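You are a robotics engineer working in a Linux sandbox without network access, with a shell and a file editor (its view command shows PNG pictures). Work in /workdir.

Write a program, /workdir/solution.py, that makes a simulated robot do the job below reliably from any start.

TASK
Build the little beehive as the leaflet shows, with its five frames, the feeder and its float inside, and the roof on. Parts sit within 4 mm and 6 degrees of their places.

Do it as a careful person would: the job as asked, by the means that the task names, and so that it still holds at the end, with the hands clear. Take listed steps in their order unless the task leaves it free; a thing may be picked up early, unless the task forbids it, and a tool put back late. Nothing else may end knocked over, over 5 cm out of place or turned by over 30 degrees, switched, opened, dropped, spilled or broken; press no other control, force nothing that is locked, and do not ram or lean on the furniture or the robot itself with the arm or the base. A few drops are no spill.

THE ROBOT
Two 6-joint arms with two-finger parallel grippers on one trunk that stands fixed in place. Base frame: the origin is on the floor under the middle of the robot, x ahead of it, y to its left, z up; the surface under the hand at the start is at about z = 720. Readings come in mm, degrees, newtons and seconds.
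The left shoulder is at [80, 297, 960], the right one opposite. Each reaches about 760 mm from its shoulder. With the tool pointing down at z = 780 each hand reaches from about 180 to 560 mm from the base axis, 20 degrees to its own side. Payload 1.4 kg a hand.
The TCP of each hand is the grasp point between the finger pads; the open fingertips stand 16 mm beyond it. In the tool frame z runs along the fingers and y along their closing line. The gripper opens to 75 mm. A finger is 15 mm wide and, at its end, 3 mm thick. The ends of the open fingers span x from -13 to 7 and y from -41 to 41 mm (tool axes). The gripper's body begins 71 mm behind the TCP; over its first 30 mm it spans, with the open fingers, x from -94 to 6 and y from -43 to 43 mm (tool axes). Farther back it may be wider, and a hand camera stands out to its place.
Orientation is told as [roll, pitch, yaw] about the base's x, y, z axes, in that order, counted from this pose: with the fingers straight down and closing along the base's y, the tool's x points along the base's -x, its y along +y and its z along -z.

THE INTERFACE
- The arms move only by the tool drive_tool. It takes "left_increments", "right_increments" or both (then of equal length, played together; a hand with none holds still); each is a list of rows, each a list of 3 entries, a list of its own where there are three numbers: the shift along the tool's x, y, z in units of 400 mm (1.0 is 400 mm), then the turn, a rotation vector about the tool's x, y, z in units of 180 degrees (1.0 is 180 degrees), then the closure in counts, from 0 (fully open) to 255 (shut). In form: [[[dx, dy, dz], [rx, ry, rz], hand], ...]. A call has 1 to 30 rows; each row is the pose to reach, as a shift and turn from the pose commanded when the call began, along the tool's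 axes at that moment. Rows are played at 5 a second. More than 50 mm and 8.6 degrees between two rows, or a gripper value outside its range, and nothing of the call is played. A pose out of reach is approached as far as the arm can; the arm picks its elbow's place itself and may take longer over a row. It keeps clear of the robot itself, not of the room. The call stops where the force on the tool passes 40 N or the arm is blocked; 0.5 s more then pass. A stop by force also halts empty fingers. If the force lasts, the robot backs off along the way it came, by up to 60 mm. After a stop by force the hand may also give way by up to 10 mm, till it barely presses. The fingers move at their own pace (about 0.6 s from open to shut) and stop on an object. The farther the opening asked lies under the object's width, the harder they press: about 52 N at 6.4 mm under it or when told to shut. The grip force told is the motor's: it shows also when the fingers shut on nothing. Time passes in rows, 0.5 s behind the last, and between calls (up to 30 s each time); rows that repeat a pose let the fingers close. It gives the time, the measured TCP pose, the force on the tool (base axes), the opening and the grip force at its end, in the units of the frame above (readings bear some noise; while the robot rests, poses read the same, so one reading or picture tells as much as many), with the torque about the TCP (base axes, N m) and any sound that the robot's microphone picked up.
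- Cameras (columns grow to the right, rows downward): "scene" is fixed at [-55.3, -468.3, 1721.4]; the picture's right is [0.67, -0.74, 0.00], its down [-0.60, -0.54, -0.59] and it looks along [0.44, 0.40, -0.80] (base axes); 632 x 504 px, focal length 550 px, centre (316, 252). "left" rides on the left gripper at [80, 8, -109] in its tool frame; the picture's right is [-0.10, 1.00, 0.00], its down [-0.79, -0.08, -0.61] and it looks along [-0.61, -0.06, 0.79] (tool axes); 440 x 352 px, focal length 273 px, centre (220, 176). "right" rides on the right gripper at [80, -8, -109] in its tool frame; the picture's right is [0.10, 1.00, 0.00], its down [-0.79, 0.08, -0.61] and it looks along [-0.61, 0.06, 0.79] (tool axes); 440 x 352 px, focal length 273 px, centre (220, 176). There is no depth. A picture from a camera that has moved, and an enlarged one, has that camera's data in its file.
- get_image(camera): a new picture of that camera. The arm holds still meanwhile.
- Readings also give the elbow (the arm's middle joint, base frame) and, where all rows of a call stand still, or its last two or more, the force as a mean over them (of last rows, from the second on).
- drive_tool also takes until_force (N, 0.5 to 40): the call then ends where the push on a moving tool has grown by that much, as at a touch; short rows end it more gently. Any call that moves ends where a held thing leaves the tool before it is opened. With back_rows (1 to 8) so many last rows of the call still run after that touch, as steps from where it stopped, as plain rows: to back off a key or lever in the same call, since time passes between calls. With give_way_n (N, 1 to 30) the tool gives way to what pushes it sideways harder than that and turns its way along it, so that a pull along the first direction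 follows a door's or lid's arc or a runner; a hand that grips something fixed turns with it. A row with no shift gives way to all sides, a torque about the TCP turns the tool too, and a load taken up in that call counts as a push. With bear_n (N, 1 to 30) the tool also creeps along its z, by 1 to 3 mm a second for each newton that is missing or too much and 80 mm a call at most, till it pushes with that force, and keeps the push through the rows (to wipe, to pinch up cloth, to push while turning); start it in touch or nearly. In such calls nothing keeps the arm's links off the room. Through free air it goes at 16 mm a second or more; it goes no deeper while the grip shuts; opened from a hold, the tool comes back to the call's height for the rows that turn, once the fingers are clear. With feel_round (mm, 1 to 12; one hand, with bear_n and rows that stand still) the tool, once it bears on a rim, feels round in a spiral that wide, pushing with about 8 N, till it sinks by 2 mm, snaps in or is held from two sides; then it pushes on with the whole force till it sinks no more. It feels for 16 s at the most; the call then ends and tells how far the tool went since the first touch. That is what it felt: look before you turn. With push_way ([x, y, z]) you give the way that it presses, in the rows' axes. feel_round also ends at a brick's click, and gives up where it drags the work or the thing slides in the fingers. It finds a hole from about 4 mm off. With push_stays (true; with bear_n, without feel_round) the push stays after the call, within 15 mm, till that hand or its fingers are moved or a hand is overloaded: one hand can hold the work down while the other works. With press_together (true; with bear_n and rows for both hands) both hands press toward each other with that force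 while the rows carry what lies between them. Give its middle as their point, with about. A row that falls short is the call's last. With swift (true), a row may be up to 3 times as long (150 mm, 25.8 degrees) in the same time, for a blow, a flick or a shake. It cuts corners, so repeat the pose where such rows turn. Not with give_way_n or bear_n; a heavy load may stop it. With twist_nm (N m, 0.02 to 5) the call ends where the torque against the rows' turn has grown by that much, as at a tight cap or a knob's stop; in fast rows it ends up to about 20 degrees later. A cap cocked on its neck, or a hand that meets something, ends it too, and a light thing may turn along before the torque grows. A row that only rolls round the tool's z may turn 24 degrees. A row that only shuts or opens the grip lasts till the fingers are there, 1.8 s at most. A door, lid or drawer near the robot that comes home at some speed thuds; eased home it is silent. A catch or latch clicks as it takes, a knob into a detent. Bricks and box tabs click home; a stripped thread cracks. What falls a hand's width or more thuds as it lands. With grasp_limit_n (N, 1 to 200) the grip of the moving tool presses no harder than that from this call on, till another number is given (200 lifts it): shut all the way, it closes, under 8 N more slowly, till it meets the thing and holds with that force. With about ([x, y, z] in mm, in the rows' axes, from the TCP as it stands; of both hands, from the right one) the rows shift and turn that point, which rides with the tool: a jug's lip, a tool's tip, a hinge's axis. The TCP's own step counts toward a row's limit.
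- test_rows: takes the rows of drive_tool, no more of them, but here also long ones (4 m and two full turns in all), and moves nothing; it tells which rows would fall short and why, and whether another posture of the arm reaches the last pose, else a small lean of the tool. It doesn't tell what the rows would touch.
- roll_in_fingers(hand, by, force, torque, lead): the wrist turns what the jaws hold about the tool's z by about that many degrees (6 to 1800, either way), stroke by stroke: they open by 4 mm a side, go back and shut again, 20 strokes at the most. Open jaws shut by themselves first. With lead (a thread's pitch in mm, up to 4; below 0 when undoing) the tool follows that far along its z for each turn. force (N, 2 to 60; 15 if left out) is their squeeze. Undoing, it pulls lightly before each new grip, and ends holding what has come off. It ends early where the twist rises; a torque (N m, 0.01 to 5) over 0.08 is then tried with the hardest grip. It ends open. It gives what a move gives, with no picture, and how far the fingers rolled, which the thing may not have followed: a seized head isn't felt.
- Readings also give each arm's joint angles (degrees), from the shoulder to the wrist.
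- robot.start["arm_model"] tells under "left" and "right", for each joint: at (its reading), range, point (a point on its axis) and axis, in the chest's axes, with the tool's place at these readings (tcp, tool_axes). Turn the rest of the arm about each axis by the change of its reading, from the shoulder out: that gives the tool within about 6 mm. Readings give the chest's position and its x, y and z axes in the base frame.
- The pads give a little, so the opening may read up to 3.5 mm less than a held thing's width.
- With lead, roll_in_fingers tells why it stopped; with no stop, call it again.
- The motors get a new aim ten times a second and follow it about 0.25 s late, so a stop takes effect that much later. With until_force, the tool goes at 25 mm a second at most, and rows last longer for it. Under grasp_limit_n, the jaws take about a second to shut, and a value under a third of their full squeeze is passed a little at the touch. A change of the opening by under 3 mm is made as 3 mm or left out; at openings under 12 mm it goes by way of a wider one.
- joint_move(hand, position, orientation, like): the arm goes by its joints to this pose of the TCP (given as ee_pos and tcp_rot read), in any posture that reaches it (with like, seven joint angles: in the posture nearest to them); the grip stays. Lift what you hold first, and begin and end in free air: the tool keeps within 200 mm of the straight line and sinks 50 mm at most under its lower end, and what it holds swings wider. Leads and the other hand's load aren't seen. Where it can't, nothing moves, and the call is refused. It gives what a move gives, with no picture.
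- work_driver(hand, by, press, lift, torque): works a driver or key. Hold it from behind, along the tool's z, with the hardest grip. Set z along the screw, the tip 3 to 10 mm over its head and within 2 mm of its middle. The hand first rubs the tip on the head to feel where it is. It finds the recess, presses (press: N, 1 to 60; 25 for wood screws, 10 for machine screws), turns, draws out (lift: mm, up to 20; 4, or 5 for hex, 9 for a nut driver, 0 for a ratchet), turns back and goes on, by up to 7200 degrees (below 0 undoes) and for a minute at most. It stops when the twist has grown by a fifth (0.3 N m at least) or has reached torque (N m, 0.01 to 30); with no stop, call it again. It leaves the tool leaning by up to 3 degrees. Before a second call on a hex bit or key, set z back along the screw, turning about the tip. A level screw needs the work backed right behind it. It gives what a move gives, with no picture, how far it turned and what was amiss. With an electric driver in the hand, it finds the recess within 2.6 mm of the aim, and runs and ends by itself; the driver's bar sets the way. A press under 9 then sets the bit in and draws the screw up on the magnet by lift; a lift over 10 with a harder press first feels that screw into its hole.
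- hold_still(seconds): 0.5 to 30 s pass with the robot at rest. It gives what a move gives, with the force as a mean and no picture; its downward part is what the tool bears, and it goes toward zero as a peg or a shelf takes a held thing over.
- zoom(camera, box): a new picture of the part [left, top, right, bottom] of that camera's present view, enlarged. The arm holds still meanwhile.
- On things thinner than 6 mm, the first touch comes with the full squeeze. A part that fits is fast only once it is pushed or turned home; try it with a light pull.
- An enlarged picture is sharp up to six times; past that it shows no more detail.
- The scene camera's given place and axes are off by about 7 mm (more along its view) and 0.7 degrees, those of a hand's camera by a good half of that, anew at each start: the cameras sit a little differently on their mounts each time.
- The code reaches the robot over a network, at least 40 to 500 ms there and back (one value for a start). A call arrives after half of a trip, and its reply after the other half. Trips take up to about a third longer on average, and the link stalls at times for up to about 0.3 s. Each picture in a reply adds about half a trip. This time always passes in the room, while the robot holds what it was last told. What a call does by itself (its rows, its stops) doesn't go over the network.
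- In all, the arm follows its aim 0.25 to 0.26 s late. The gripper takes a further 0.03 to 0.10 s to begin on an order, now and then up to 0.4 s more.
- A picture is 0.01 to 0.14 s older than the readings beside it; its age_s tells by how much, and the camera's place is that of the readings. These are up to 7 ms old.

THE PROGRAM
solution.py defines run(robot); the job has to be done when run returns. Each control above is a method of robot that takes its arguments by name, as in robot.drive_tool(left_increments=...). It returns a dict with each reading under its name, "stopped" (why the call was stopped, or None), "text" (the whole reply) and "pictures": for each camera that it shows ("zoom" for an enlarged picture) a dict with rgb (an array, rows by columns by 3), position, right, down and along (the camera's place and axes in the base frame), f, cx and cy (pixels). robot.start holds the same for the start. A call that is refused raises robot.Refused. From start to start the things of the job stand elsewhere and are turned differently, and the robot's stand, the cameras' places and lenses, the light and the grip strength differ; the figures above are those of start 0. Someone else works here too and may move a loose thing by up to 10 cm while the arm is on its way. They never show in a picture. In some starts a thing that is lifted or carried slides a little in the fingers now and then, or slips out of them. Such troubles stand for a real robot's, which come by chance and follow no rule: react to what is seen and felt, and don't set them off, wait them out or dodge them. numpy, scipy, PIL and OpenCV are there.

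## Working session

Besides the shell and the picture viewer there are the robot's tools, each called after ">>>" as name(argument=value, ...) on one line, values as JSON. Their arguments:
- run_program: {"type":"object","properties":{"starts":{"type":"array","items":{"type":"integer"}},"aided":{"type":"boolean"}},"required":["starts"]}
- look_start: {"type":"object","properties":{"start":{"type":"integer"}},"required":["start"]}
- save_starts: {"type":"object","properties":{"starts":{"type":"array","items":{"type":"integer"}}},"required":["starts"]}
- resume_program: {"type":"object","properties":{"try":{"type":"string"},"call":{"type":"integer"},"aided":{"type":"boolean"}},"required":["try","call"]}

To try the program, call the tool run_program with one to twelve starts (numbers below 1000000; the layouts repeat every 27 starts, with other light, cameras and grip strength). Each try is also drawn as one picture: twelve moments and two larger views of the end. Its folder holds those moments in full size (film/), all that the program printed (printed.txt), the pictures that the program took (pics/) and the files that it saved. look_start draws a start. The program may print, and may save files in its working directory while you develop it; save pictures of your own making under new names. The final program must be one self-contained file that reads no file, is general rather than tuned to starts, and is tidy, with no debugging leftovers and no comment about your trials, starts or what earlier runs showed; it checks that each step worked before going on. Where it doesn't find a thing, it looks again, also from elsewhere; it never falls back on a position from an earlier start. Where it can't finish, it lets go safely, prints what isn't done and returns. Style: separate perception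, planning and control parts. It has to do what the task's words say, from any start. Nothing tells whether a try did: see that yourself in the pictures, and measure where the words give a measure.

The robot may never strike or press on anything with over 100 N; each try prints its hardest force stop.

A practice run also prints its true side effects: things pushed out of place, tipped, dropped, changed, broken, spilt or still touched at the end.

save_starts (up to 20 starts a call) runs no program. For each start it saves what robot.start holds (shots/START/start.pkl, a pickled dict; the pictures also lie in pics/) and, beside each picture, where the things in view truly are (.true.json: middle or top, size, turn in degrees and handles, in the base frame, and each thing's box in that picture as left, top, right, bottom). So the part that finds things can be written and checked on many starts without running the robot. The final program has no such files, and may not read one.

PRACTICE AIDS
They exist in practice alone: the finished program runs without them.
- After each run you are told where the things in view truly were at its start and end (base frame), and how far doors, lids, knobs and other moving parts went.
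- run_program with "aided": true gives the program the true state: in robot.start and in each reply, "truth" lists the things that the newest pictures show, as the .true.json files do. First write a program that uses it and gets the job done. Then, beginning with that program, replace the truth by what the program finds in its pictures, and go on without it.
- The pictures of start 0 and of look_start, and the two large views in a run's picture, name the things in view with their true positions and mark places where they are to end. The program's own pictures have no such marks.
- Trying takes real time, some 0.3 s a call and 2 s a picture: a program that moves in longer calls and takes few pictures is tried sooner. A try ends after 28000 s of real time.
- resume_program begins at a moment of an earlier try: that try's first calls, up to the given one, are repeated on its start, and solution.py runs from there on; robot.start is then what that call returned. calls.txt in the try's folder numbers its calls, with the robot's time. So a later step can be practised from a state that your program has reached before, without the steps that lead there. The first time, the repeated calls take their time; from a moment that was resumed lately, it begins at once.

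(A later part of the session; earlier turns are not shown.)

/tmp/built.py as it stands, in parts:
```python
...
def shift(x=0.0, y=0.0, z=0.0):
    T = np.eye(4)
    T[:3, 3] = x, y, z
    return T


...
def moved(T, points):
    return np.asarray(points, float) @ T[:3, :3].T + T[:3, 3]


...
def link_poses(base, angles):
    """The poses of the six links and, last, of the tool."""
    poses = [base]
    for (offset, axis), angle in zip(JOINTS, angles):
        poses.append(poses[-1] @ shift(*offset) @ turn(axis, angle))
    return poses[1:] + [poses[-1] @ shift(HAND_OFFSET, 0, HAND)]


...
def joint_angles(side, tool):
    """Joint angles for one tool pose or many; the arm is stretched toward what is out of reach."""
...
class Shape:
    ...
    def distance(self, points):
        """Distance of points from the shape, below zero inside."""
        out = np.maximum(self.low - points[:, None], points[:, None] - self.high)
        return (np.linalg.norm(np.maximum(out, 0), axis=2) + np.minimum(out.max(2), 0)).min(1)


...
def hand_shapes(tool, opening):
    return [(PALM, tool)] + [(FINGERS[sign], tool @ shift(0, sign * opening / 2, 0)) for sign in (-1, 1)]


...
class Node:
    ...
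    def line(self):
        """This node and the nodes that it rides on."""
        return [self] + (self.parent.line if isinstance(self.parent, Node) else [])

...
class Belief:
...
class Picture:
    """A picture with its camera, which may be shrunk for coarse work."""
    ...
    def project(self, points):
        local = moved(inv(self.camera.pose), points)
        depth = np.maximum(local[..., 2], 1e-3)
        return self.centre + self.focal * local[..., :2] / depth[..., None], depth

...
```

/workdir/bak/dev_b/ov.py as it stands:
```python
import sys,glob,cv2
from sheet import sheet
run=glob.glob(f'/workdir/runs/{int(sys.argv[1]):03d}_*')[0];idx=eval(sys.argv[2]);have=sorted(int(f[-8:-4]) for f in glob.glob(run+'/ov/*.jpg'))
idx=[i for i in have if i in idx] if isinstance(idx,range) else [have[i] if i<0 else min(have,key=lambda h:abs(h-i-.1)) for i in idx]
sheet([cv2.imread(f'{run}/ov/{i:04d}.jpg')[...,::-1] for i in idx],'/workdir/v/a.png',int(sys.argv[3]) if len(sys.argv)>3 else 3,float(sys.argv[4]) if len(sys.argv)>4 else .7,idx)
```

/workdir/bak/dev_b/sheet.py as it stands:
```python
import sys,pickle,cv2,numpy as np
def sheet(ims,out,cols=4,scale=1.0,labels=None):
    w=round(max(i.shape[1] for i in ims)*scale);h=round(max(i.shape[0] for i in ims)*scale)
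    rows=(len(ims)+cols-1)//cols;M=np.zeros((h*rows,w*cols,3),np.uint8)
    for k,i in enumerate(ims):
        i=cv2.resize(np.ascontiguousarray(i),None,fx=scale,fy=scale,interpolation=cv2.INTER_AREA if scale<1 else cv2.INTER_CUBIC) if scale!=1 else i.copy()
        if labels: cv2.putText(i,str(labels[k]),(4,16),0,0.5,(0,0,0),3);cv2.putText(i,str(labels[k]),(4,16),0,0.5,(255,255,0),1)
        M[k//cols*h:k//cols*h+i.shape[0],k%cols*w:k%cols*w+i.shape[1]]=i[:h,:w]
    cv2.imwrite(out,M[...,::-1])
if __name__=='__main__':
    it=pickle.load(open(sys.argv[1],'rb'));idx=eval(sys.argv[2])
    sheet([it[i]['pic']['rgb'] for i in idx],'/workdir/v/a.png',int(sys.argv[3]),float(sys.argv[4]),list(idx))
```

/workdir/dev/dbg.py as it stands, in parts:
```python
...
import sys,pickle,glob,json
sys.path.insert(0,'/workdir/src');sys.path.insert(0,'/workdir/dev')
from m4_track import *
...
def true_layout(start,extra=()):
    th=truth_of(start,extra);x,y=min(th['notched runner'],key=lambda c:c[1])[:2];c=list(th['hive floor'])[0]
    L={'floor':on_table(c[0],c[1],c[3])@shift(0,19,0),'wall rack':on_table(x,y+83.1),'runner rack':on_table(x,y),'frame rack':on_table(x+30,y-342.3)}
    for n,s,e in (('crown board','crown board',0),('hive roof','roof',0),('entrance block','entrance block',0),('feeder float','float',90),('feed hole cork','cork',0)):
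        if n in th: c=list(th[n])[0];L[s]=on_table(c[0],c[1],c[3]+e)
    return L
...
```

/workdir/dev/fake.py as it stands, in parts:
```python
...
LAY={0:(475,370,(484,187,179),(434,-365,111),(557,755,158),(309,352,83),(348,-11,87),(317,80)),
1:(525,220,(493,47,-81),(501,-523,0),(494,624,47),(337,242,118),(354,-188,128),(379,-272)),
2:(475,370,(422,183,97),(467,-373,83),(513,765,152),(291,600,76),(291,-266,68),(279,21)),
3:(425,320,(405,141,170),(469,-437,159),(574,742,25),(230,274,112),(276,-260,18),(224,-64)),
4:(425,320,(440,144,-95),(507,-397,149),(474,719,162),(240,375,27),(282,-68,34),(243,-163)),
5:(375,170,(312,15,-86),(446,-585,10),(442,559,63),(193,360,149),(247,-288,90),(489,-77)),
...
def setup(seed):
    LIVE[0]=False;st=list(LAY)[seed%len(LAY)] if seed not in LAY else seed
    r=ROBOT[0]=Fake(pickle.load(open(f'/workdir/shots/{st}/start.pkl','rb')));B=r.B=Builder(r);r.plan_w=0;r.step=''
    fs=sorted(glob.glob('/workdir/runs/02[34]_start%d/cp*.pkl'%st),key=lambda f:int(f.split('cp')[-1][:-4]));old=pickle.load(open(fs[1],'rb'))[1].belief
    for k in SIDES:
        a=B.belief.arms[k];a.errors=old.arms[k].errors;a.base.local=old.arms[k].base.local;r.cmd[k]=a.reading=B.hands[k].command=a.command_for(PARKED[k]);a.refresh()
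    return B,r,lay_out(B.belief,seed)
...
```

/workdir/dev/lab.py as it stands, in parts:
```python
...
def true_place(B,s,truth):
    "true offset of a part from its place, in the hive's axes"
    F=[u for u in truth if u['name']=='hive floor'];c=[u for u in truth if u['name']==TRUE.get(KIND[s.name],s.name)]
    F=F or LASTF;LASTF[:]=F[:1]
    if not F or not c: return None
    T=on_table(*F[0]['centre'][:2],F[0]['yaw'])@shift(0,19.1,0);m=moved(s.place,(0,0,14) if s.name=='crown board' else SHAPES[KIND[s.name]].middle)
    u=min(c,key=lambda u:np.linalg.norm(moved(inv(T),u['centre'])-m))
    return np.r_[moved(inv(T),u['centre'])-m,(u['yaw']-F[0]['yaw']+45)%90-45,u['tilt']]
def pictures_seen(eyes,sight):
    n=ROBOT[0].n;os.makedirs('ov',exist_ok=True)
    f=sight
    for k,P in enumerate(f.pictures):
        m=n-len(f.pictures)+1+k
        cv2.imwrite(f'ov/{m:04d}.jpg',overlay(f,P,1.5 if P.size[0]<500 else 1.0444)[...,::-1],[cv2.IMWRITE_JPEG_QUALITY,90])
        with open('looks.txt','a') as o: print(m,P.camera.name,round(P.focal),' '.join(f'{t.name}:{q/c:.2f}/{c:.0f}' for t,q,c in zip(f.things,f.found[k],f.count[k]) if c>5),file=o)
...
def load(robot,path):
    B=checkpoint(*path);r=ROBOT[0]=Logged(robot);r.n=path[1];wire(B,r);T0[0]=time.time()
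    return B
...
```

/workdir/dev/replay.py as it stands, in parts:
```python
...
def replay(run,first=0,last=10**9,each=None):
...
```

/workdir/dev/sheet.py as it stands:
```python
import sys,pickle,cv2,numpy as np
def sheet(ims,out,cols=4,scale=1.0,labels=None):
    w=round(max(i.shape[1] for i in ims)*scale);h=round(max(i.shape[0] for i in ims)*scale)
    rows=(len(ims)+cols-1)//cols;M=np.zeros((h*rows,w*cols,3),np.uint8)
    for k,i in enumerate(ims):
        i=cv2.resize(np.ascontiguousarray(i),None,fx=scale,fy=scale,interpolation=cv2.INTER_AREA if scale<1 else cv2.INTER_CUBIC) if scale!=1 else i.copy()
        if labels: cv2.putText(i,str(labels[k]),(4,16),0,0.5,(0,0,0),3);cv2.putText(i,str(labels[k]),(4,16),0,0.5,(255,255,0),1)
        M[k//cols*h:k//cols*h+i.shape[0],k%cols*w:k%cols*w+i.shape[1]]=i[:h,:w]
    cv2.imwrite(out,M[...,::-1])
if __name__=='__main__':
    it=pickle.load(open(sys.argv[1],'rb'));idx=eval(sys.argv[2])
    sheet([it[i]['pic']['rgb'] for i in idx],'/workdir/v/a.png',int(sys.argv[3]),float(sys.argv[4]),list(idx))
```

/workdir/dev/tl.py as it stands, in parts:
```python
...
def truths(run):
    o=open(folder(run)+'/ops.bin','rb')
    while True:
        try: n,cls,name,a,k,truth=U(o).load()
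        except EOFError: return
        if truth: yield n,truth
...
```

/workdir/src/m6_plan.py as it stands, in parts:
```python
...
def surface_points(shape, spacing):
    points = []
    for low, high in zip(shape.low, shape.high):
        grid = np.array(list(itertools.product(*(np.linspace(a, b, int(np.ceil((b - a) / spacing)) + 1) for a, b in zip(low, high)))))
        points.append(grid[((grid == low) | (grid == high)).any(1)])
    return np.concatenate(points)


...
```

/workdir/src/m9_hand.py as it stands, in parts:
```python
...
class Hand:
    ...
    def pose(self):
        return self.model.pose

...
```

```bash
cd /workdir
grep -h "NOTE\|!!" runs/028_start*/log.txt | cut -c1-170 | grep -v "touch" | head -40; cat dev/sum.py
```

```text
326 !! stopped in row 9 (left hand): the held thing left the tool; the commanded pose is now the measured one []
330 NOTE refound runner 2 runner rack 1.0 33.1 6.2 -0.6 -1.2 -0.1
284 !!  ['heard: thud, thud']
216 !! stopped in row 9 (left hand): the held thing left the tool; the commanded pose is now the measured one []
220 NOTE refound back wall wall rack 1.0 -0.1 8.1 -0.2 0.0 -0.1
779 !! stopped in row 3 (right hand): the held thing left the tool; the commanded pose is now the measured one []
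783 NOTE refound roof None 427.2 -360.0 720.1 -0.1 -0.0 111.5
639 !! stopped in row 10 (right hand): the held thing left the tool; the commanded pose is now the measured one ['heard: thud']
658 NOTE refound float None 383.2 -120.3 720.0 -0.0 0.0 91.8
705 !! stopped in row 4 (left hand): the held thing left the tool; the commanded pose is now the measured one []
709 NOTE refound crown board None 503.5 762.2 716.3 1.4 6.4 155.6
356 !! stopped in row 9 (left hand): the held thing left the tool; the commanded pose is now the measured one []
360 NOTE refound runner 2 runner rack -0.0 32.8 8.1 -7.5 -0.0 -0.1
644 !! stopped in row 5 (right hand): the held thing left the tool; the commanded pose is now the measured one ['heard: thud']
648 NOTE refound float None 278.9 -303.3 720.3 -1.4 -0.5 72.8
667 !!  ['heard: thud']
615 !!  ['heard: thud']
234 !!  ['left hand out of reach, approached as far as the arm can: row 5 (row 5: the arm would meet the other arm; short by 3.0 mm and 0.0 degrees)']
253 !!  ['left hand out of reach, approached as far as the arm can: row 6 (row 6: the arm would meet the other arm; short by 12.0 mm and 0.0 degrees)']
266 !!  ['left hand out of reach, approached as far as the arm can: row 5 (row 5: the arm would meet the other arm; short by 3.0 mm and 0.0 degrees)']
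309 !!  ['left hand out of reach, approached as far as the arm can: row 6 (row 6: the arm would meet the other arm; short by 14.0 mm and 0.0 degrees)']
325 !!  ['left hand out of reach, approached as far as the arm can: row 6 (row 6: the arm would meet the other arm; short by 11.0 mm and 0.0 degrees)']
338 !!  ['left hand out of reach, approached as far as the arm can: row 5 (row 5: the arm would meet the other arm; short by 6.0 mm and 0.0 degrees)']
381 !!  ['left hand out of reach, approached as far as the arm can: row 5 (row 5: the arm would meet the other arm; short by 5.0 mm and 0.0 degrees)']
394 !!  ['left hand out of reach, approached as far as the arm can: row 6 (row 6: the arm would meet the other arm; short by 12.0 mm and 0.0 degrees)']
410 !!  ['left hand out of reach, approached as far as the arm can: row 6 (row 6: the arm would meet the other arm; short by 12.0 mm and 0.0 degrees)']
465 !!  ['left hand out of reach, approached as far as the arm can: row 6 (row 6: the arm would meet the other arm; short by 15.0 mm and 0.0 degrees)']
478 !!  ['left hand out of reach, approached as far as the arm can: row 6 (row 6: the arm would meet the other arm; short by 11.0 mm and 0.0 degrees)']
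491 !!  ['left hand out of reach, approached as far as the arm can: row 6 (row 6: the arm would meet the other arm; short by 13.0 mm and 0.0 degrees)']
543 !!  ['left hand out of reach, approached as far as the arm can: row 5 (row 5: the arm would meet the other arm; short by 3.0 mm and 0.0 degrees)']
556 !!  ['left hand out of reach, approached as far as the arm can: row 6 (row 6: the arm would meet the other arm; short by 14.0 mm and 0.0 degrees)']
575 !!  ['left hand out of reach, approached as far as the arm can: row 6 (row 6: the arm would meet the other arm; short by 13.0 mm and 0.0 degrees)']
624 !!  ['left hand out of reach, approached as far as the arm can: row 7 (row 7: the arm would meet the other arm; short by 12.0 mm and 0.0 degrees)']
637 !!  ['left hand out of reach, approached as far as the arm can: row 7 (row 7: the arm would meet the other arm; short by 5.0 mm and 0.0 degrees)']
662 !!  ['left hand out of reach, approached as far as the arm can: row 7 (row 7: the arm would meet the other arm; short by 8.0 mm and 0.0 degrees)']
313 !! stopped in row 9 (left hand): the held thing left the tool; the commanded pose is now the measured one []
317 NOTE refound runner 1 runner rack 6.6 -0.0 10.4 -0.4 -4.7 -0.3
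641 !!  ['heard: thud']
"sum.py RUN [starts]: notable lines of a run's logs"
import sys,glob,re
for d in sorted(glob.glob('/workdir/runs/%03d_*'%int(sys.argv[1]))):
    if sys.argv[2:] and d.split('start')[-1] not in sys.argv[2:]: continue
    print('##',d[14:]);T=[]
    for l in open(d+'/log.txt'):
        w=l.split()
        if len(w)<2: continue
        if w[1]=='TRUE':
            n=[x for x in w[2:] if re.match(r'-?\d+\.\d',x)];v=list(map(float,n))
            if not v or sum(x*x for x in v[:3])**.5>2.6 or abs(v[3])>2 or v[4]>2: T.append(' '.join(w[2:]))
        elif w[1] in('moved','PRINT','!!','felt','site','survey','NOTE') or (w[1]=='front' and float(w[3])>float(w[2])-15): print(l.rstrip()[:150])
    print('off:',' | '.join(T))
```

```bash
cd /workdir; awk '$1>=225 && $1<=365' runs/028_start13/log.txt | cut -c1-130 | head -60
```

```text
230 align 1.7 -0.6 -1.7 -0.2 -0.6 0.2 0.24
233 align 1.0 -1.5 -0.1 -0.3 -0.2 0.4 0.24
236 align 0.1 0.7 -0.6 0.0 -0.1 0.1 0.23
239 pushed 0.2 -0.2 106.7 -0.1 -0.1 -0.0
242 align -0.2 -0.4 0.5 0.0 0.2 -0.0 0.22
245 down -0.5 -0.3 0.3 -0.1 0.0 -0.1
250 choose front wall 0.73/463 0.73/463
250 placed -0.4 -0.4 0.1 -0.2 0.0 -0.0
250 TRUE front wall 0.1 0.3 -0.2 0.0 0.0
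250 == entrance block t=589
250 site 2 378.9 137.6 -87.5 []
258 reach end wall 2 -0.8 1.9 0.1 -0.2 0.0 0.1
260 reach end wall 2 0.2 1.9 -0.9 -0.2 -0.1 0.1
262 reach end wall 2 -0.1 0.6 0.9 -0.1 -0.1 0.3
267 slid end wall 2 0.4 0.7 -0.0 -0.0 -0.0 -4.3
267 aside entrance block right 216 288.0 -625.0
275 reach entrance block -0.7 0.1 -0.3 -0.0 -0.0 -0.2
278 in hand 11.4 0.2 -0.1 -1.8 0.1 1.2 0.0
284 !!  ['heard: thud, thud']
362 PRINT can't find: entrance block
362 plan entrance block right 7
364 watch left 1.29 best 1.06 scene 2.43
```

```bash
cd /workdir; ls shots | tr '\n' ' '; python3 - <<'E'
import sys;sys.path.insert(0,'/workdir/dev')
from lab import *
from fake import LAY
ims=[]
for st in range(14):
    d=pickle.load(open(f'/workdir/shots/{st}/start.pkl','rb'));p=d['pictures']['scene'];b=Belief(d);P=Picture(b.cameras['scene'],p['rgb'],p['f'],(p['cx'],p['cy']),np.zeros(3))
    L=true_layout(st);X,Y=L['runner rack'][:2,3]
    xs,ys=np.meshgrid(np.arange(900,-100,-8.),np.arange(1000,-1300,-8.),indexing='ij')
    uv,_=P.project(np.stack([xs-475+X,ys-370+Y,0*xs+720],-1));im=cv2.remap(p['rgb'],uv.astype(np.float32),None,cv2.INTER_LINEAR)
    for y in(-600,-400,-800): cv2.line(im,(int((1000-y)/8),110),(int((1000-y)/8),125),(255,0,0))
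    cv2.putText(im,'%d %d,%d'%(st,X,Y),(2,12),0,.4,(255,255,0));ims.append(im)
ims+=[0*im]*2
cv2.imwrite('v/a.png',np.vstack([np.hstack(ims[k:k+4]) for k in range(0,16,4)])[...,::-1])
E
```

```text
0 1 10 11 12 13 2 3 4 5 6 7 8 9 
```

View /workdir/v/a.png

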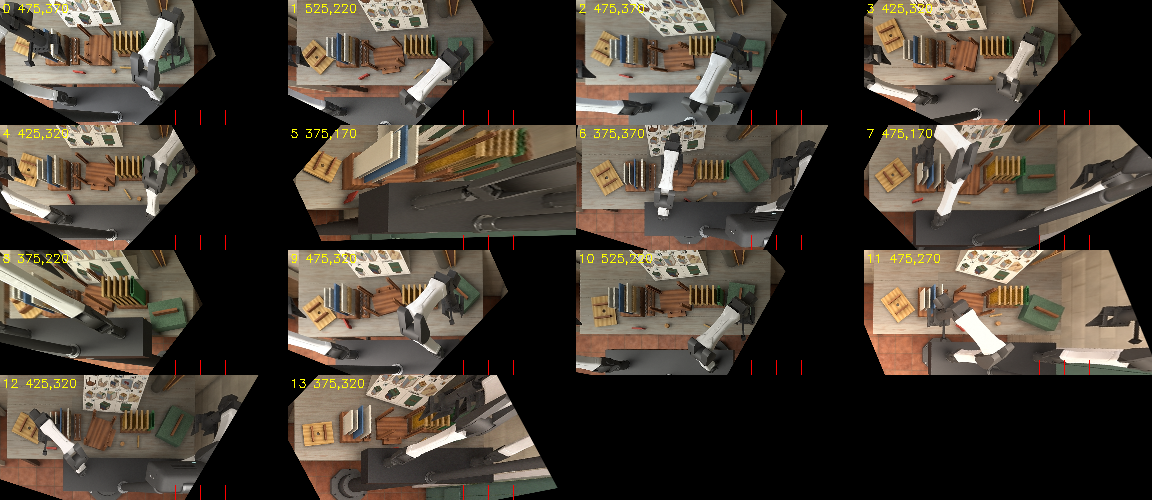

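```bash
cd /workdir; python3 - <<'E'
import sys;sys.path.insert(0,'/workdir/dev')
from lab import *
ims=[]
for st in (0,3,9,11,12,7,1,13):
    d=pickle.load(open(f'/workdir/shots/{st}/start.pkl','rb'));p=d['pictures']['scene'];b=Belief(d);P=Picture(b.cameras['scene'],p['rgb'],p['f'],(p['cx'],p['cy']),np.zeros(3))
    L=true_layout(st);X,Y=L['runner rack'][:2,3]
    xs,ys=np.meshgrid(np.arange(300,-300,-4.),np.arange(750,-1150,-4.),indexing='ij')
    uv,_=P.project(np.stack([xs+X,ys+Y,0*xs+720],-1));im=cv2.remap(p['rgb'],uv.astype(np.float32),None,cv2.INTER_LINEAR)
    for y in(-1000,-900,500,600):
        for r in range(0,150,12): cv2.line(im,(int((750-y)/4),r),(int((750-y)/4),r+3),(255,0,0))
    cv2.putText(im,'%d'%st,(2,12),0,.4,(255,255,0));ims.append(im)
cv2.imwrite('v/a.png',np.vstack([np.hstack(ims[k:k+2]) for k in range(0,8,2)])[...,::-1])
E
```

```text
(no output)
```

View /workdir/v/a.png

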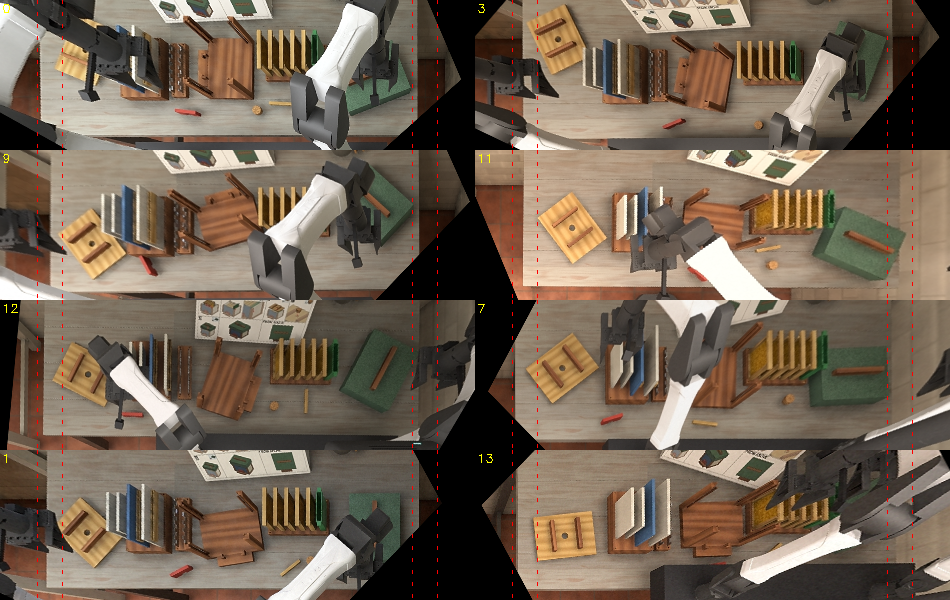

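```bash
cd /workdir; for s in 28 38; do grep -A40 "== float" runs/028_start$s/log.txt | cut -c1-120 | head -22; done; grep -h "choose float" runs/028_start*/log.txt runs/027*/log.txt | cut -c1-60 | tr '\n' ';'; grep -h "TRUE float" runs/028_start*/log.txt | cut -c1-60 | tr '\n' ';'; python3 dev/tl.py 28.28,28.38 float
```

```text
623 == float t=1466
623 plan float right 17
623 watch left 0.52 best 0.41 scene 4.95
630 reach float 0.6 -0.1 0.2 -0.0 0.3 0.0
633 in hand 10.8 1.5 0.2 -0.2 0.1 -0.4 0.0
643 align -0.3 -0.9 0.5 -0.2 -0.0 0.4 0.23
647 align -1.2 0.2 1.1 0.1 0.4 0.3 0.20
651 align -0.5 -0.3 0.1 0.1 0.4 0.3 0.19
656 choose float 0.31/19 0.36/162
661 choose float 0.05/19 0.10/221
664 choose float 0.00/0 0.04/67
667 choose float 0.00/0 0.17/89
744 PRINT can't find: float
744 PRINT no way to bring the float to its place
744 PRINT no way to bring the float to its place
744 PRINT no way to bring the float to its place
744 PRINT no way to bring the float to its place
744 PRINT no way to bring the float to its place
744 PRINT no way to bring the float to its place
744 Traceback (most recent call last):
  File "/workdir/dev/lab.py", line 104, in main
    try: B.do(s)
603 == float t=1344
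603 plan float right 8
603 watch left 0.53 best 0.42 scene 0.67
609 reach float 0.4 0.7 0.1 -0.0 0.3 -0.1
612 in hand 10.7 0.7 0.3 0.2 0.1 0.1 0.1
621 align 1.6 -0.1 0.1 0.0 0.2 -0.2 0.16
625 align 0.5 -1.3 0.2 -0.4 -0.2 -0.1 0.13
629 align 0.9 0.1 0.3 -0.1 -0.3 -0.1 0.12
633 align 1.0 0.0 -0.2 0.0 -0.4 -0.2 0.11
637 align -0.3 -0.1 0.0 -0.1 0.0 -0.1 0.10
642 choose float 0.79/9 0.03/273
647 choose float 0.00/0 0.04/174
650 choose float 0.00/0 0.04/162
653 choose float 0.00/0 0.02/169
730 PRINT can't find: float
730 PRINT no way to bring the float to its place
730 PRINT no way to bring the float to its place
730 PRINT no way to bring the float to its place
730 PRINT no way to bring the float to its place
730 PRINT no way to bring the float to its place
730 PRINT no way to bring the float to its place
730 Traceback (most recent call last):
649 choose float 0.58/22 0.11/182;660 choose float 0.63/56 0.16/203;656 choose float 0.31/19 0.36/162;661 choose float 0.05/19 0.10/221;664 choose float 0.00/0 0.04/67;667 choose float 0.00/0 0.17/89;643 choose float 0.00/214 0.00/267 0.00/259;648 choose float 0.00/139 0.00/157 0.00/153;651 choose float 0.00/31 0.01/34 0.00/32;654 choose float 0.00/136 0.00/156 0.00/153;695 choose float 0.88/11 0.08/258;648 choose float 0.77/116 0.77/130 0.78/123;671 choose float 0.53/41 0.39/309;642 choose float 0.79/9 0.03/273;647 choose float 0.00/0 0.04/174;650 choose float 0.00/0 0.04/162;653 choose float 0.00/0 0.02/169;619 choose float 0.76/30 0.33/281;1164 choose float 0.42/44 0.06/176;645 choose float 0.46/82 0.13/279;740 choose float 0.85/16 0.32/342;648 choose float 0.61/20 0.09/202;701 choose float 0.91/97 0.87/100 0.86/103;736 choose float 0.53/30 0.13/203;594 choose float 0.53/40 0.11/234;649 TRUE float -1.4 -1.2 0.6 -1.0 0.0;660 TRUE float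 -2.1 1.1 0.6 1.0 0.0;695 TRUE float 1.0 0.5 0.6 1.0 0.0;671 TRUE float -2.2 -0.8 0.6 -1.0 0.0;619 TRUE float 0.8 0.2 0.6 -1.0 0.0;1164 TRUE float -1.2 3.3 0.6 0.0 0.0;645 TRUE float -2.1 -0.7 0.6 0.0 0.0;740 TRUE float 0.1 -1.1 0.6 -1.0 0.0;648 TRUE float 0.1 2.9 0.6 1.0 0.0;28.28 639:(75 1 147 y2 t0) 643:(74 -0 125 y2 t0) 656:(75 -0 38 y1 t0)
28.38 617:(75 1 149 y0 t0) 621:(75 4 124 y-1 t1) 625:(76 2 124 y-1 t1) 629:(74 3 124 y-1 t1) 642:(75 4 38 y-2 t0)
```

```bash
cd /workdir/dev; cat > fin.py <<'E'
"fin.py RUN [starts]: last true offsets (hive axes x,y,z) of the parts from their places; worst first"
from tl import *
def final(run):
    last={};F=None
    for n,truth in truths(run):
        Fs=[u for u in truth if u['name']=='hive floor']
        if not Fs: continue
        for s in STEPS:
            v=true_place(None,s,truth)
            if v is not None and np.linalg.norm(v[:3])<12: last[s.name]=v
    return last
if __name__=='__main__':
    A={}
    for d in sorted(glob.glob('/workdir/runs/%03d_*'%int(sys.argv[1]))):
        st=d.split('start')[-1]
        if sys.argv[2:] and st not in sys.argv[2:]: continue
        L=final(sys.argv[1]+'.'+st)
        for k,v in L.items(): A.setdefault(KIND[k],[]).append(v)
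        w=sorted(L,key=lambda k:-np.linalg.norm(L[k][:3]))
        print(st,len(L),*['%s %.1f(%.0f %.0f %.0f)'%(k[:7],np.linalg.norm(L[k][:3]),*L[k][:3]) for k in w[:4]],*['%s y%.0f t%.0f'%(k,*v[3:]) for k,v in L.items() if (abs(v[3])>2.5 and k!='cork') or v[4]>2.5])
    print(*['%s %s/%s;'%(k,np.mean(v,0)[:3].round(1),np.std(v,0)[:3].round(1)) for k,v in A.items()])
E
OMP_NUM_THREADS=1 python3 fin.py 28
```

```text
12 16 float 2.9(-2 -2 1) feeder 2.8(-1 -3 0) frame 4 2.3(-1 -2 0) frame 5 2.1(-1 -2 0)
13 4 end wal 2.6(0 3 -0) back wa 1.1(-1 0 -0) front w 1.0(1 1 -0) end wal 0.6(1 0 -0)
27 15 frame 4 3.3(-2 2 1) frame 3 2.6(-1 2 1) end wal 2.5(-1 2 -0) float 2.4(-2 1 1) runner 2 y0 t6
28 14 end wal 2.9(1 -3 -0) frame 1 2.8(-1 -3 0) runner  2.3(-2 -1 0) back wa 2.3(-2 -1 -0)
29 17 end wal 2.3(0 -2 -0) back wa 1.8(-2 -0 -0) frame 1 1.8(-1 2 0) frame 3 1.8(-1 2 0)
34 15 runner  2.5(-3 0 0) float 2.5(-2 -1 1) feeder 2.4(-2 -1 0) frame 1 2.3(-2 0 0)
38 14 float 3.9(-0 4 1) end wal 2.4(0 2 -0) entranc 2.3(-0 2 0) feeder 2.1(-1 2 0) runner 2 y0 t3
4 16 end wal 2.6(1 3 -0) frame 4 1.8(1 1 1) frame 3 1.7(1 1 1) frame 2 1.7(1 1 1) runner 2 y0 t6
5 16 float 3.6(-1 3 1) front w 1.9(-2 0 -0) entranc 1.8(-1 2 0) frame 5 1.5(-2 0 0)
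6 15 frame 1 2.7(-2 1 1) frame 5 2.6(-1 2 1) frame 3 2.6(-2 1 1) frame 4 2.6(-2 1 1) runner 2 y0 t4
8 17 roof 2.3(-2 1 0) entranc 1.7(1 2 0) runner  1.6(1 -1 0) cork 1.6(-1 1 0) runner 1 y0 t6
9 15 float 2.9(0 3 1) entranc 2.0(0 2 0) front w 1.4(1 1 -0) end wal 1.3(-1 1 -0)
end wall [ 0.   0.5 -0.2]/[0.4 1.4 0. ]; back wall [-0.7 -0.3 -0.2]/[1.  0.3 0. ]; front wall [-0.3  0.6 -0.2]/[1.  0.4 0. ]; entrance block [-0.2  1.3  0.3]/[0.5 0.5 0. ]; runner [-0.6 -0.   0.1]/[1.1 0.9 0. ]; frame [-0.6  0.3  0.6]/[0.9 1.  0.4]; feeder [-0.6 -0.1  0.3]/[1.  1.  0.3]; float [-0.7  0.6  0.6]/[1.2 1.9 0. ]; crown board [-0.1  0.1  0.3]/[0.6 0.7 0. ]; cork [-0.   0.2  0.5]/[1.  0.7 0. ]; roof [-1.7 -0.1  0.5]/[0.5 1.  0. ];
```

```bash
cd /workdir; cat dev/ov.py; ls runs/028_start28/ov | awk -F. '$1>=650 && $1<=668' | tr '\n' ' '; ls runs/028_start28/pics | head -3; grep -n "def overlay" -A14 dev/dbg.py; python3 dev/ov.py 28.28 "[654,655,659,660]" 4 0.5; cp v/a.png v/b.png;  python3 dev/ov.py 28.38 "[640,641,645,646]" 4 0.5; python3 -c "
import cv2,numpy as np
a,b=cv2.imread('v/b.png'),cv2.imread('v/a.png');cv2.imwrite('v/a.png',np.vstack([a,b]))"
```

```text
import sys,glob,cv2
from sheet import sheet
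a=sys.argv[1].split('.');run=glob.glob('/workdir/runs/%03d_start%s'%(int(a[0]),a[1] if a[1:] else '*'))[0];idx=eval(sys.argv[2]);have=sorted(int(f[-8:-4]) for f in glob.glob(run+'/ov/*.jpg'))
idx=[i for i in have if i in idx] if isinstance(idx,range) else [have[i] if i<0 else min(have,key=lambda h:abs(h-i-.1)) for i in idx]
sheet([cv2.imread(f'{run}/ov/{i:04d}.jpg')[...,::-1] for i in idx],'/workdir/v/a.png',int(sys.argv[3]) if len(sys.argv)>3 else 3,float(sys.argv[4]) if len(sys.argv)>4 else .7,idx)
0650.jpg 0651.jpg 0654.jpg 0655.jpg 0656.jpg 0660.jpg 0661.jpg 0663.jpg 0664.jpg 0666.jpg 0667.jpg 000_left.json
000_left.png
000_right.json
8:def overlay(fit,P,sc=2):
9-    im=cv2.resize(np.ascontiguousarray(P.rgb),None,fx=sc,fy=sc,interpolation=cv2.INTER_CUBIC)
10-    if not fit.things: return im
11-    e=Edges(P,fit.things,[(t.shape,t.pose) for t in fit.things]+fit.others)
12-    if len(e.uv):
13-        _,m=e.match(np.zeros(len(e.uv)),1.15*np.hypot(.72,View.SHAPE_ERROR*P.focal/e.depth))
14-        for (u,v),g in zip(e.uv*sc-.5,m): cv2.circle(im,(int(u*16),int(v*16)),14,(0,255,255) if g>.5 else (255,0,255),-1,cv2.LINE_AA,4)
15-    return im
16-def truth_of(start,extra=()):
17-    th={}
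18-    for t in [t for f in glob.glob(f'/workdir/shots/*/pics/*.true.json') if int(f.split('/')[3])%27==start%27 for t in json.load(open(f))['things']]+list(extra): th.setdefault(t['name'],set()).add((*t['centre'],t['yaw']))
19-    return th
20-def true_layout(start,extra=()):
21-    th=truth_of(start,extra);x,y=min(th['notched runner'],key=lambda c:c[1])[:2];c=list(th['hive floor'])[0]
22-    L={'floor':on_table(c[0],c[1],c[3])@shift(0,19,0),'wall rack':on_table(x,y+83.1),'runner rack':on_table(x,y),'frame rack':on_table(x+30,y-342.3)}
```

View /workdir/v/a.png

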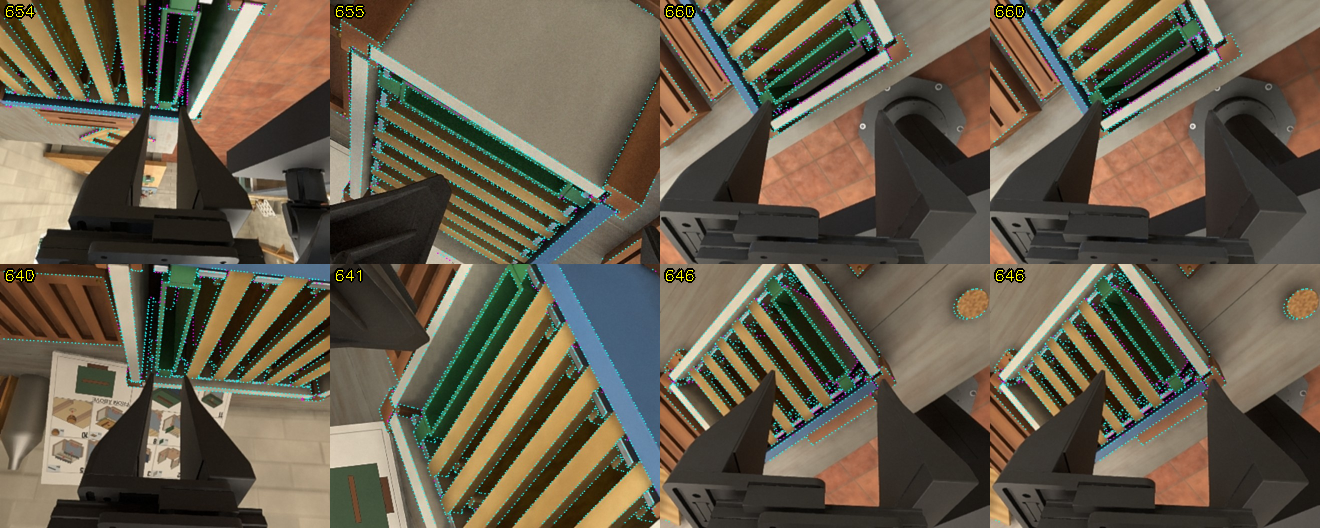

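```bash
cd /workdir/dev; cat > t18.py <<'E'
from replay import *
for n in (234,253):
  B=replay('28.5',n-30,n);b=B.belief;h=B.hands['left'];L,R=b.arms['left'],b.arms['right']
  print(joint_angles('left',L.reading).round(),joint_angles('right',R.reading).round(),L.pose[:3,3].round(),R.pose[:3,3].round())
  def parts(arm):
    l=link_poses(shift(*SHOULDER[arm.side]),joint_angles(arm.side,arm.reading));return [(k,sh,l[k]) for k,sh in LINKS.items()]+[(n,sh,T) for n,(sh,T) in zip(('palm','f','f'),hand_shapes(arm.reading,arm.opening))]
  D=[]
  for a,sa,Ta in parts(L):
    for c,sc,Tc in parts(R):
        P=moved(Ta,surface_points(sa,8));d=sc.distance(moved(inv(Tc),P));k=d.argmin();D.append((round(float(d[k])),a,c,moved(inv(Ta),P[k]).round(),moved(inv(Tc),P[k]).round()))
  print(*sorted(D,key=lambda x:x[0])[:3],sep='\n')
E
OMP_NUM_THREADS=1 python3 t18.py 2>&1 | grep -v "choose\|moved"; grep "watch\|plan" ../runs/028_start5/log.txt | sed -n 5,10p
```

```text
[-61.  43.  70.  62. -18. 104.] [ -7.  13.  98.  78. -43. -11.] [365. -73. 897.] [ 323. -225.  999.]
(43, 3, 'f', array([-45.,  -8., 109.]), array([29., 30., 41.]))
(52, 'palm', 'f', array([ -39.,   44., -105.]), array([ 8., 20., 65.]))
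(79, 'f', 'f', array([-24.,  30., -71.]), array([-14.,  11.,  94.]))
[-62.  42.  71.  60. -18. 104.] [ -7.  13.  98.  78. -43. -11.] [364. -72. 895.] [ 323. -225.  999.]
(46, 3, 'f', array([-45.,   0., 109.]), array([25., 32., 46.]))
(54, 'palm', 'f', array([ -39.,   44., -105.]), array([10., 19., 67.]))
(81, 'f', 'f', array([-24.,  30., -71.]), array([-12.,  11.,  97.]))
209 plan back wall left 16
210 watch right 0.72 best 0.67 scene 0.79
287 plan back wall left 16
287 watch right 0.73 best 0.58 scene 0.79
359 plan back wall left 16
359 watch right 0.73 best 0.58 scene 0.79
```

```bash
cd /workdir; ls; wc -l src/*.py; cat solution.py
```

```text
bak
dev
pics
runs
shots
solution.py
src
start0
tools_montage.py
v
   158 src/m1_base.py
   197 src/m2_shapes.py
   239 src/m3_belief.py
   261 src/m4_track.py
   247 src/m5_search.py
   181 src/m6_plan.py
   176 src/m7_steps.py
   194 src/m8_site.py
   118 src/m9_hand.py
   111 src/ma_scout.py
   273 src/mb_handle.py
   257 src/mc_build.py
  2412 total
import sys; sys.path.insert(0,'/workdir/dev')
from lab import *
def run(robot): main(robot)
```

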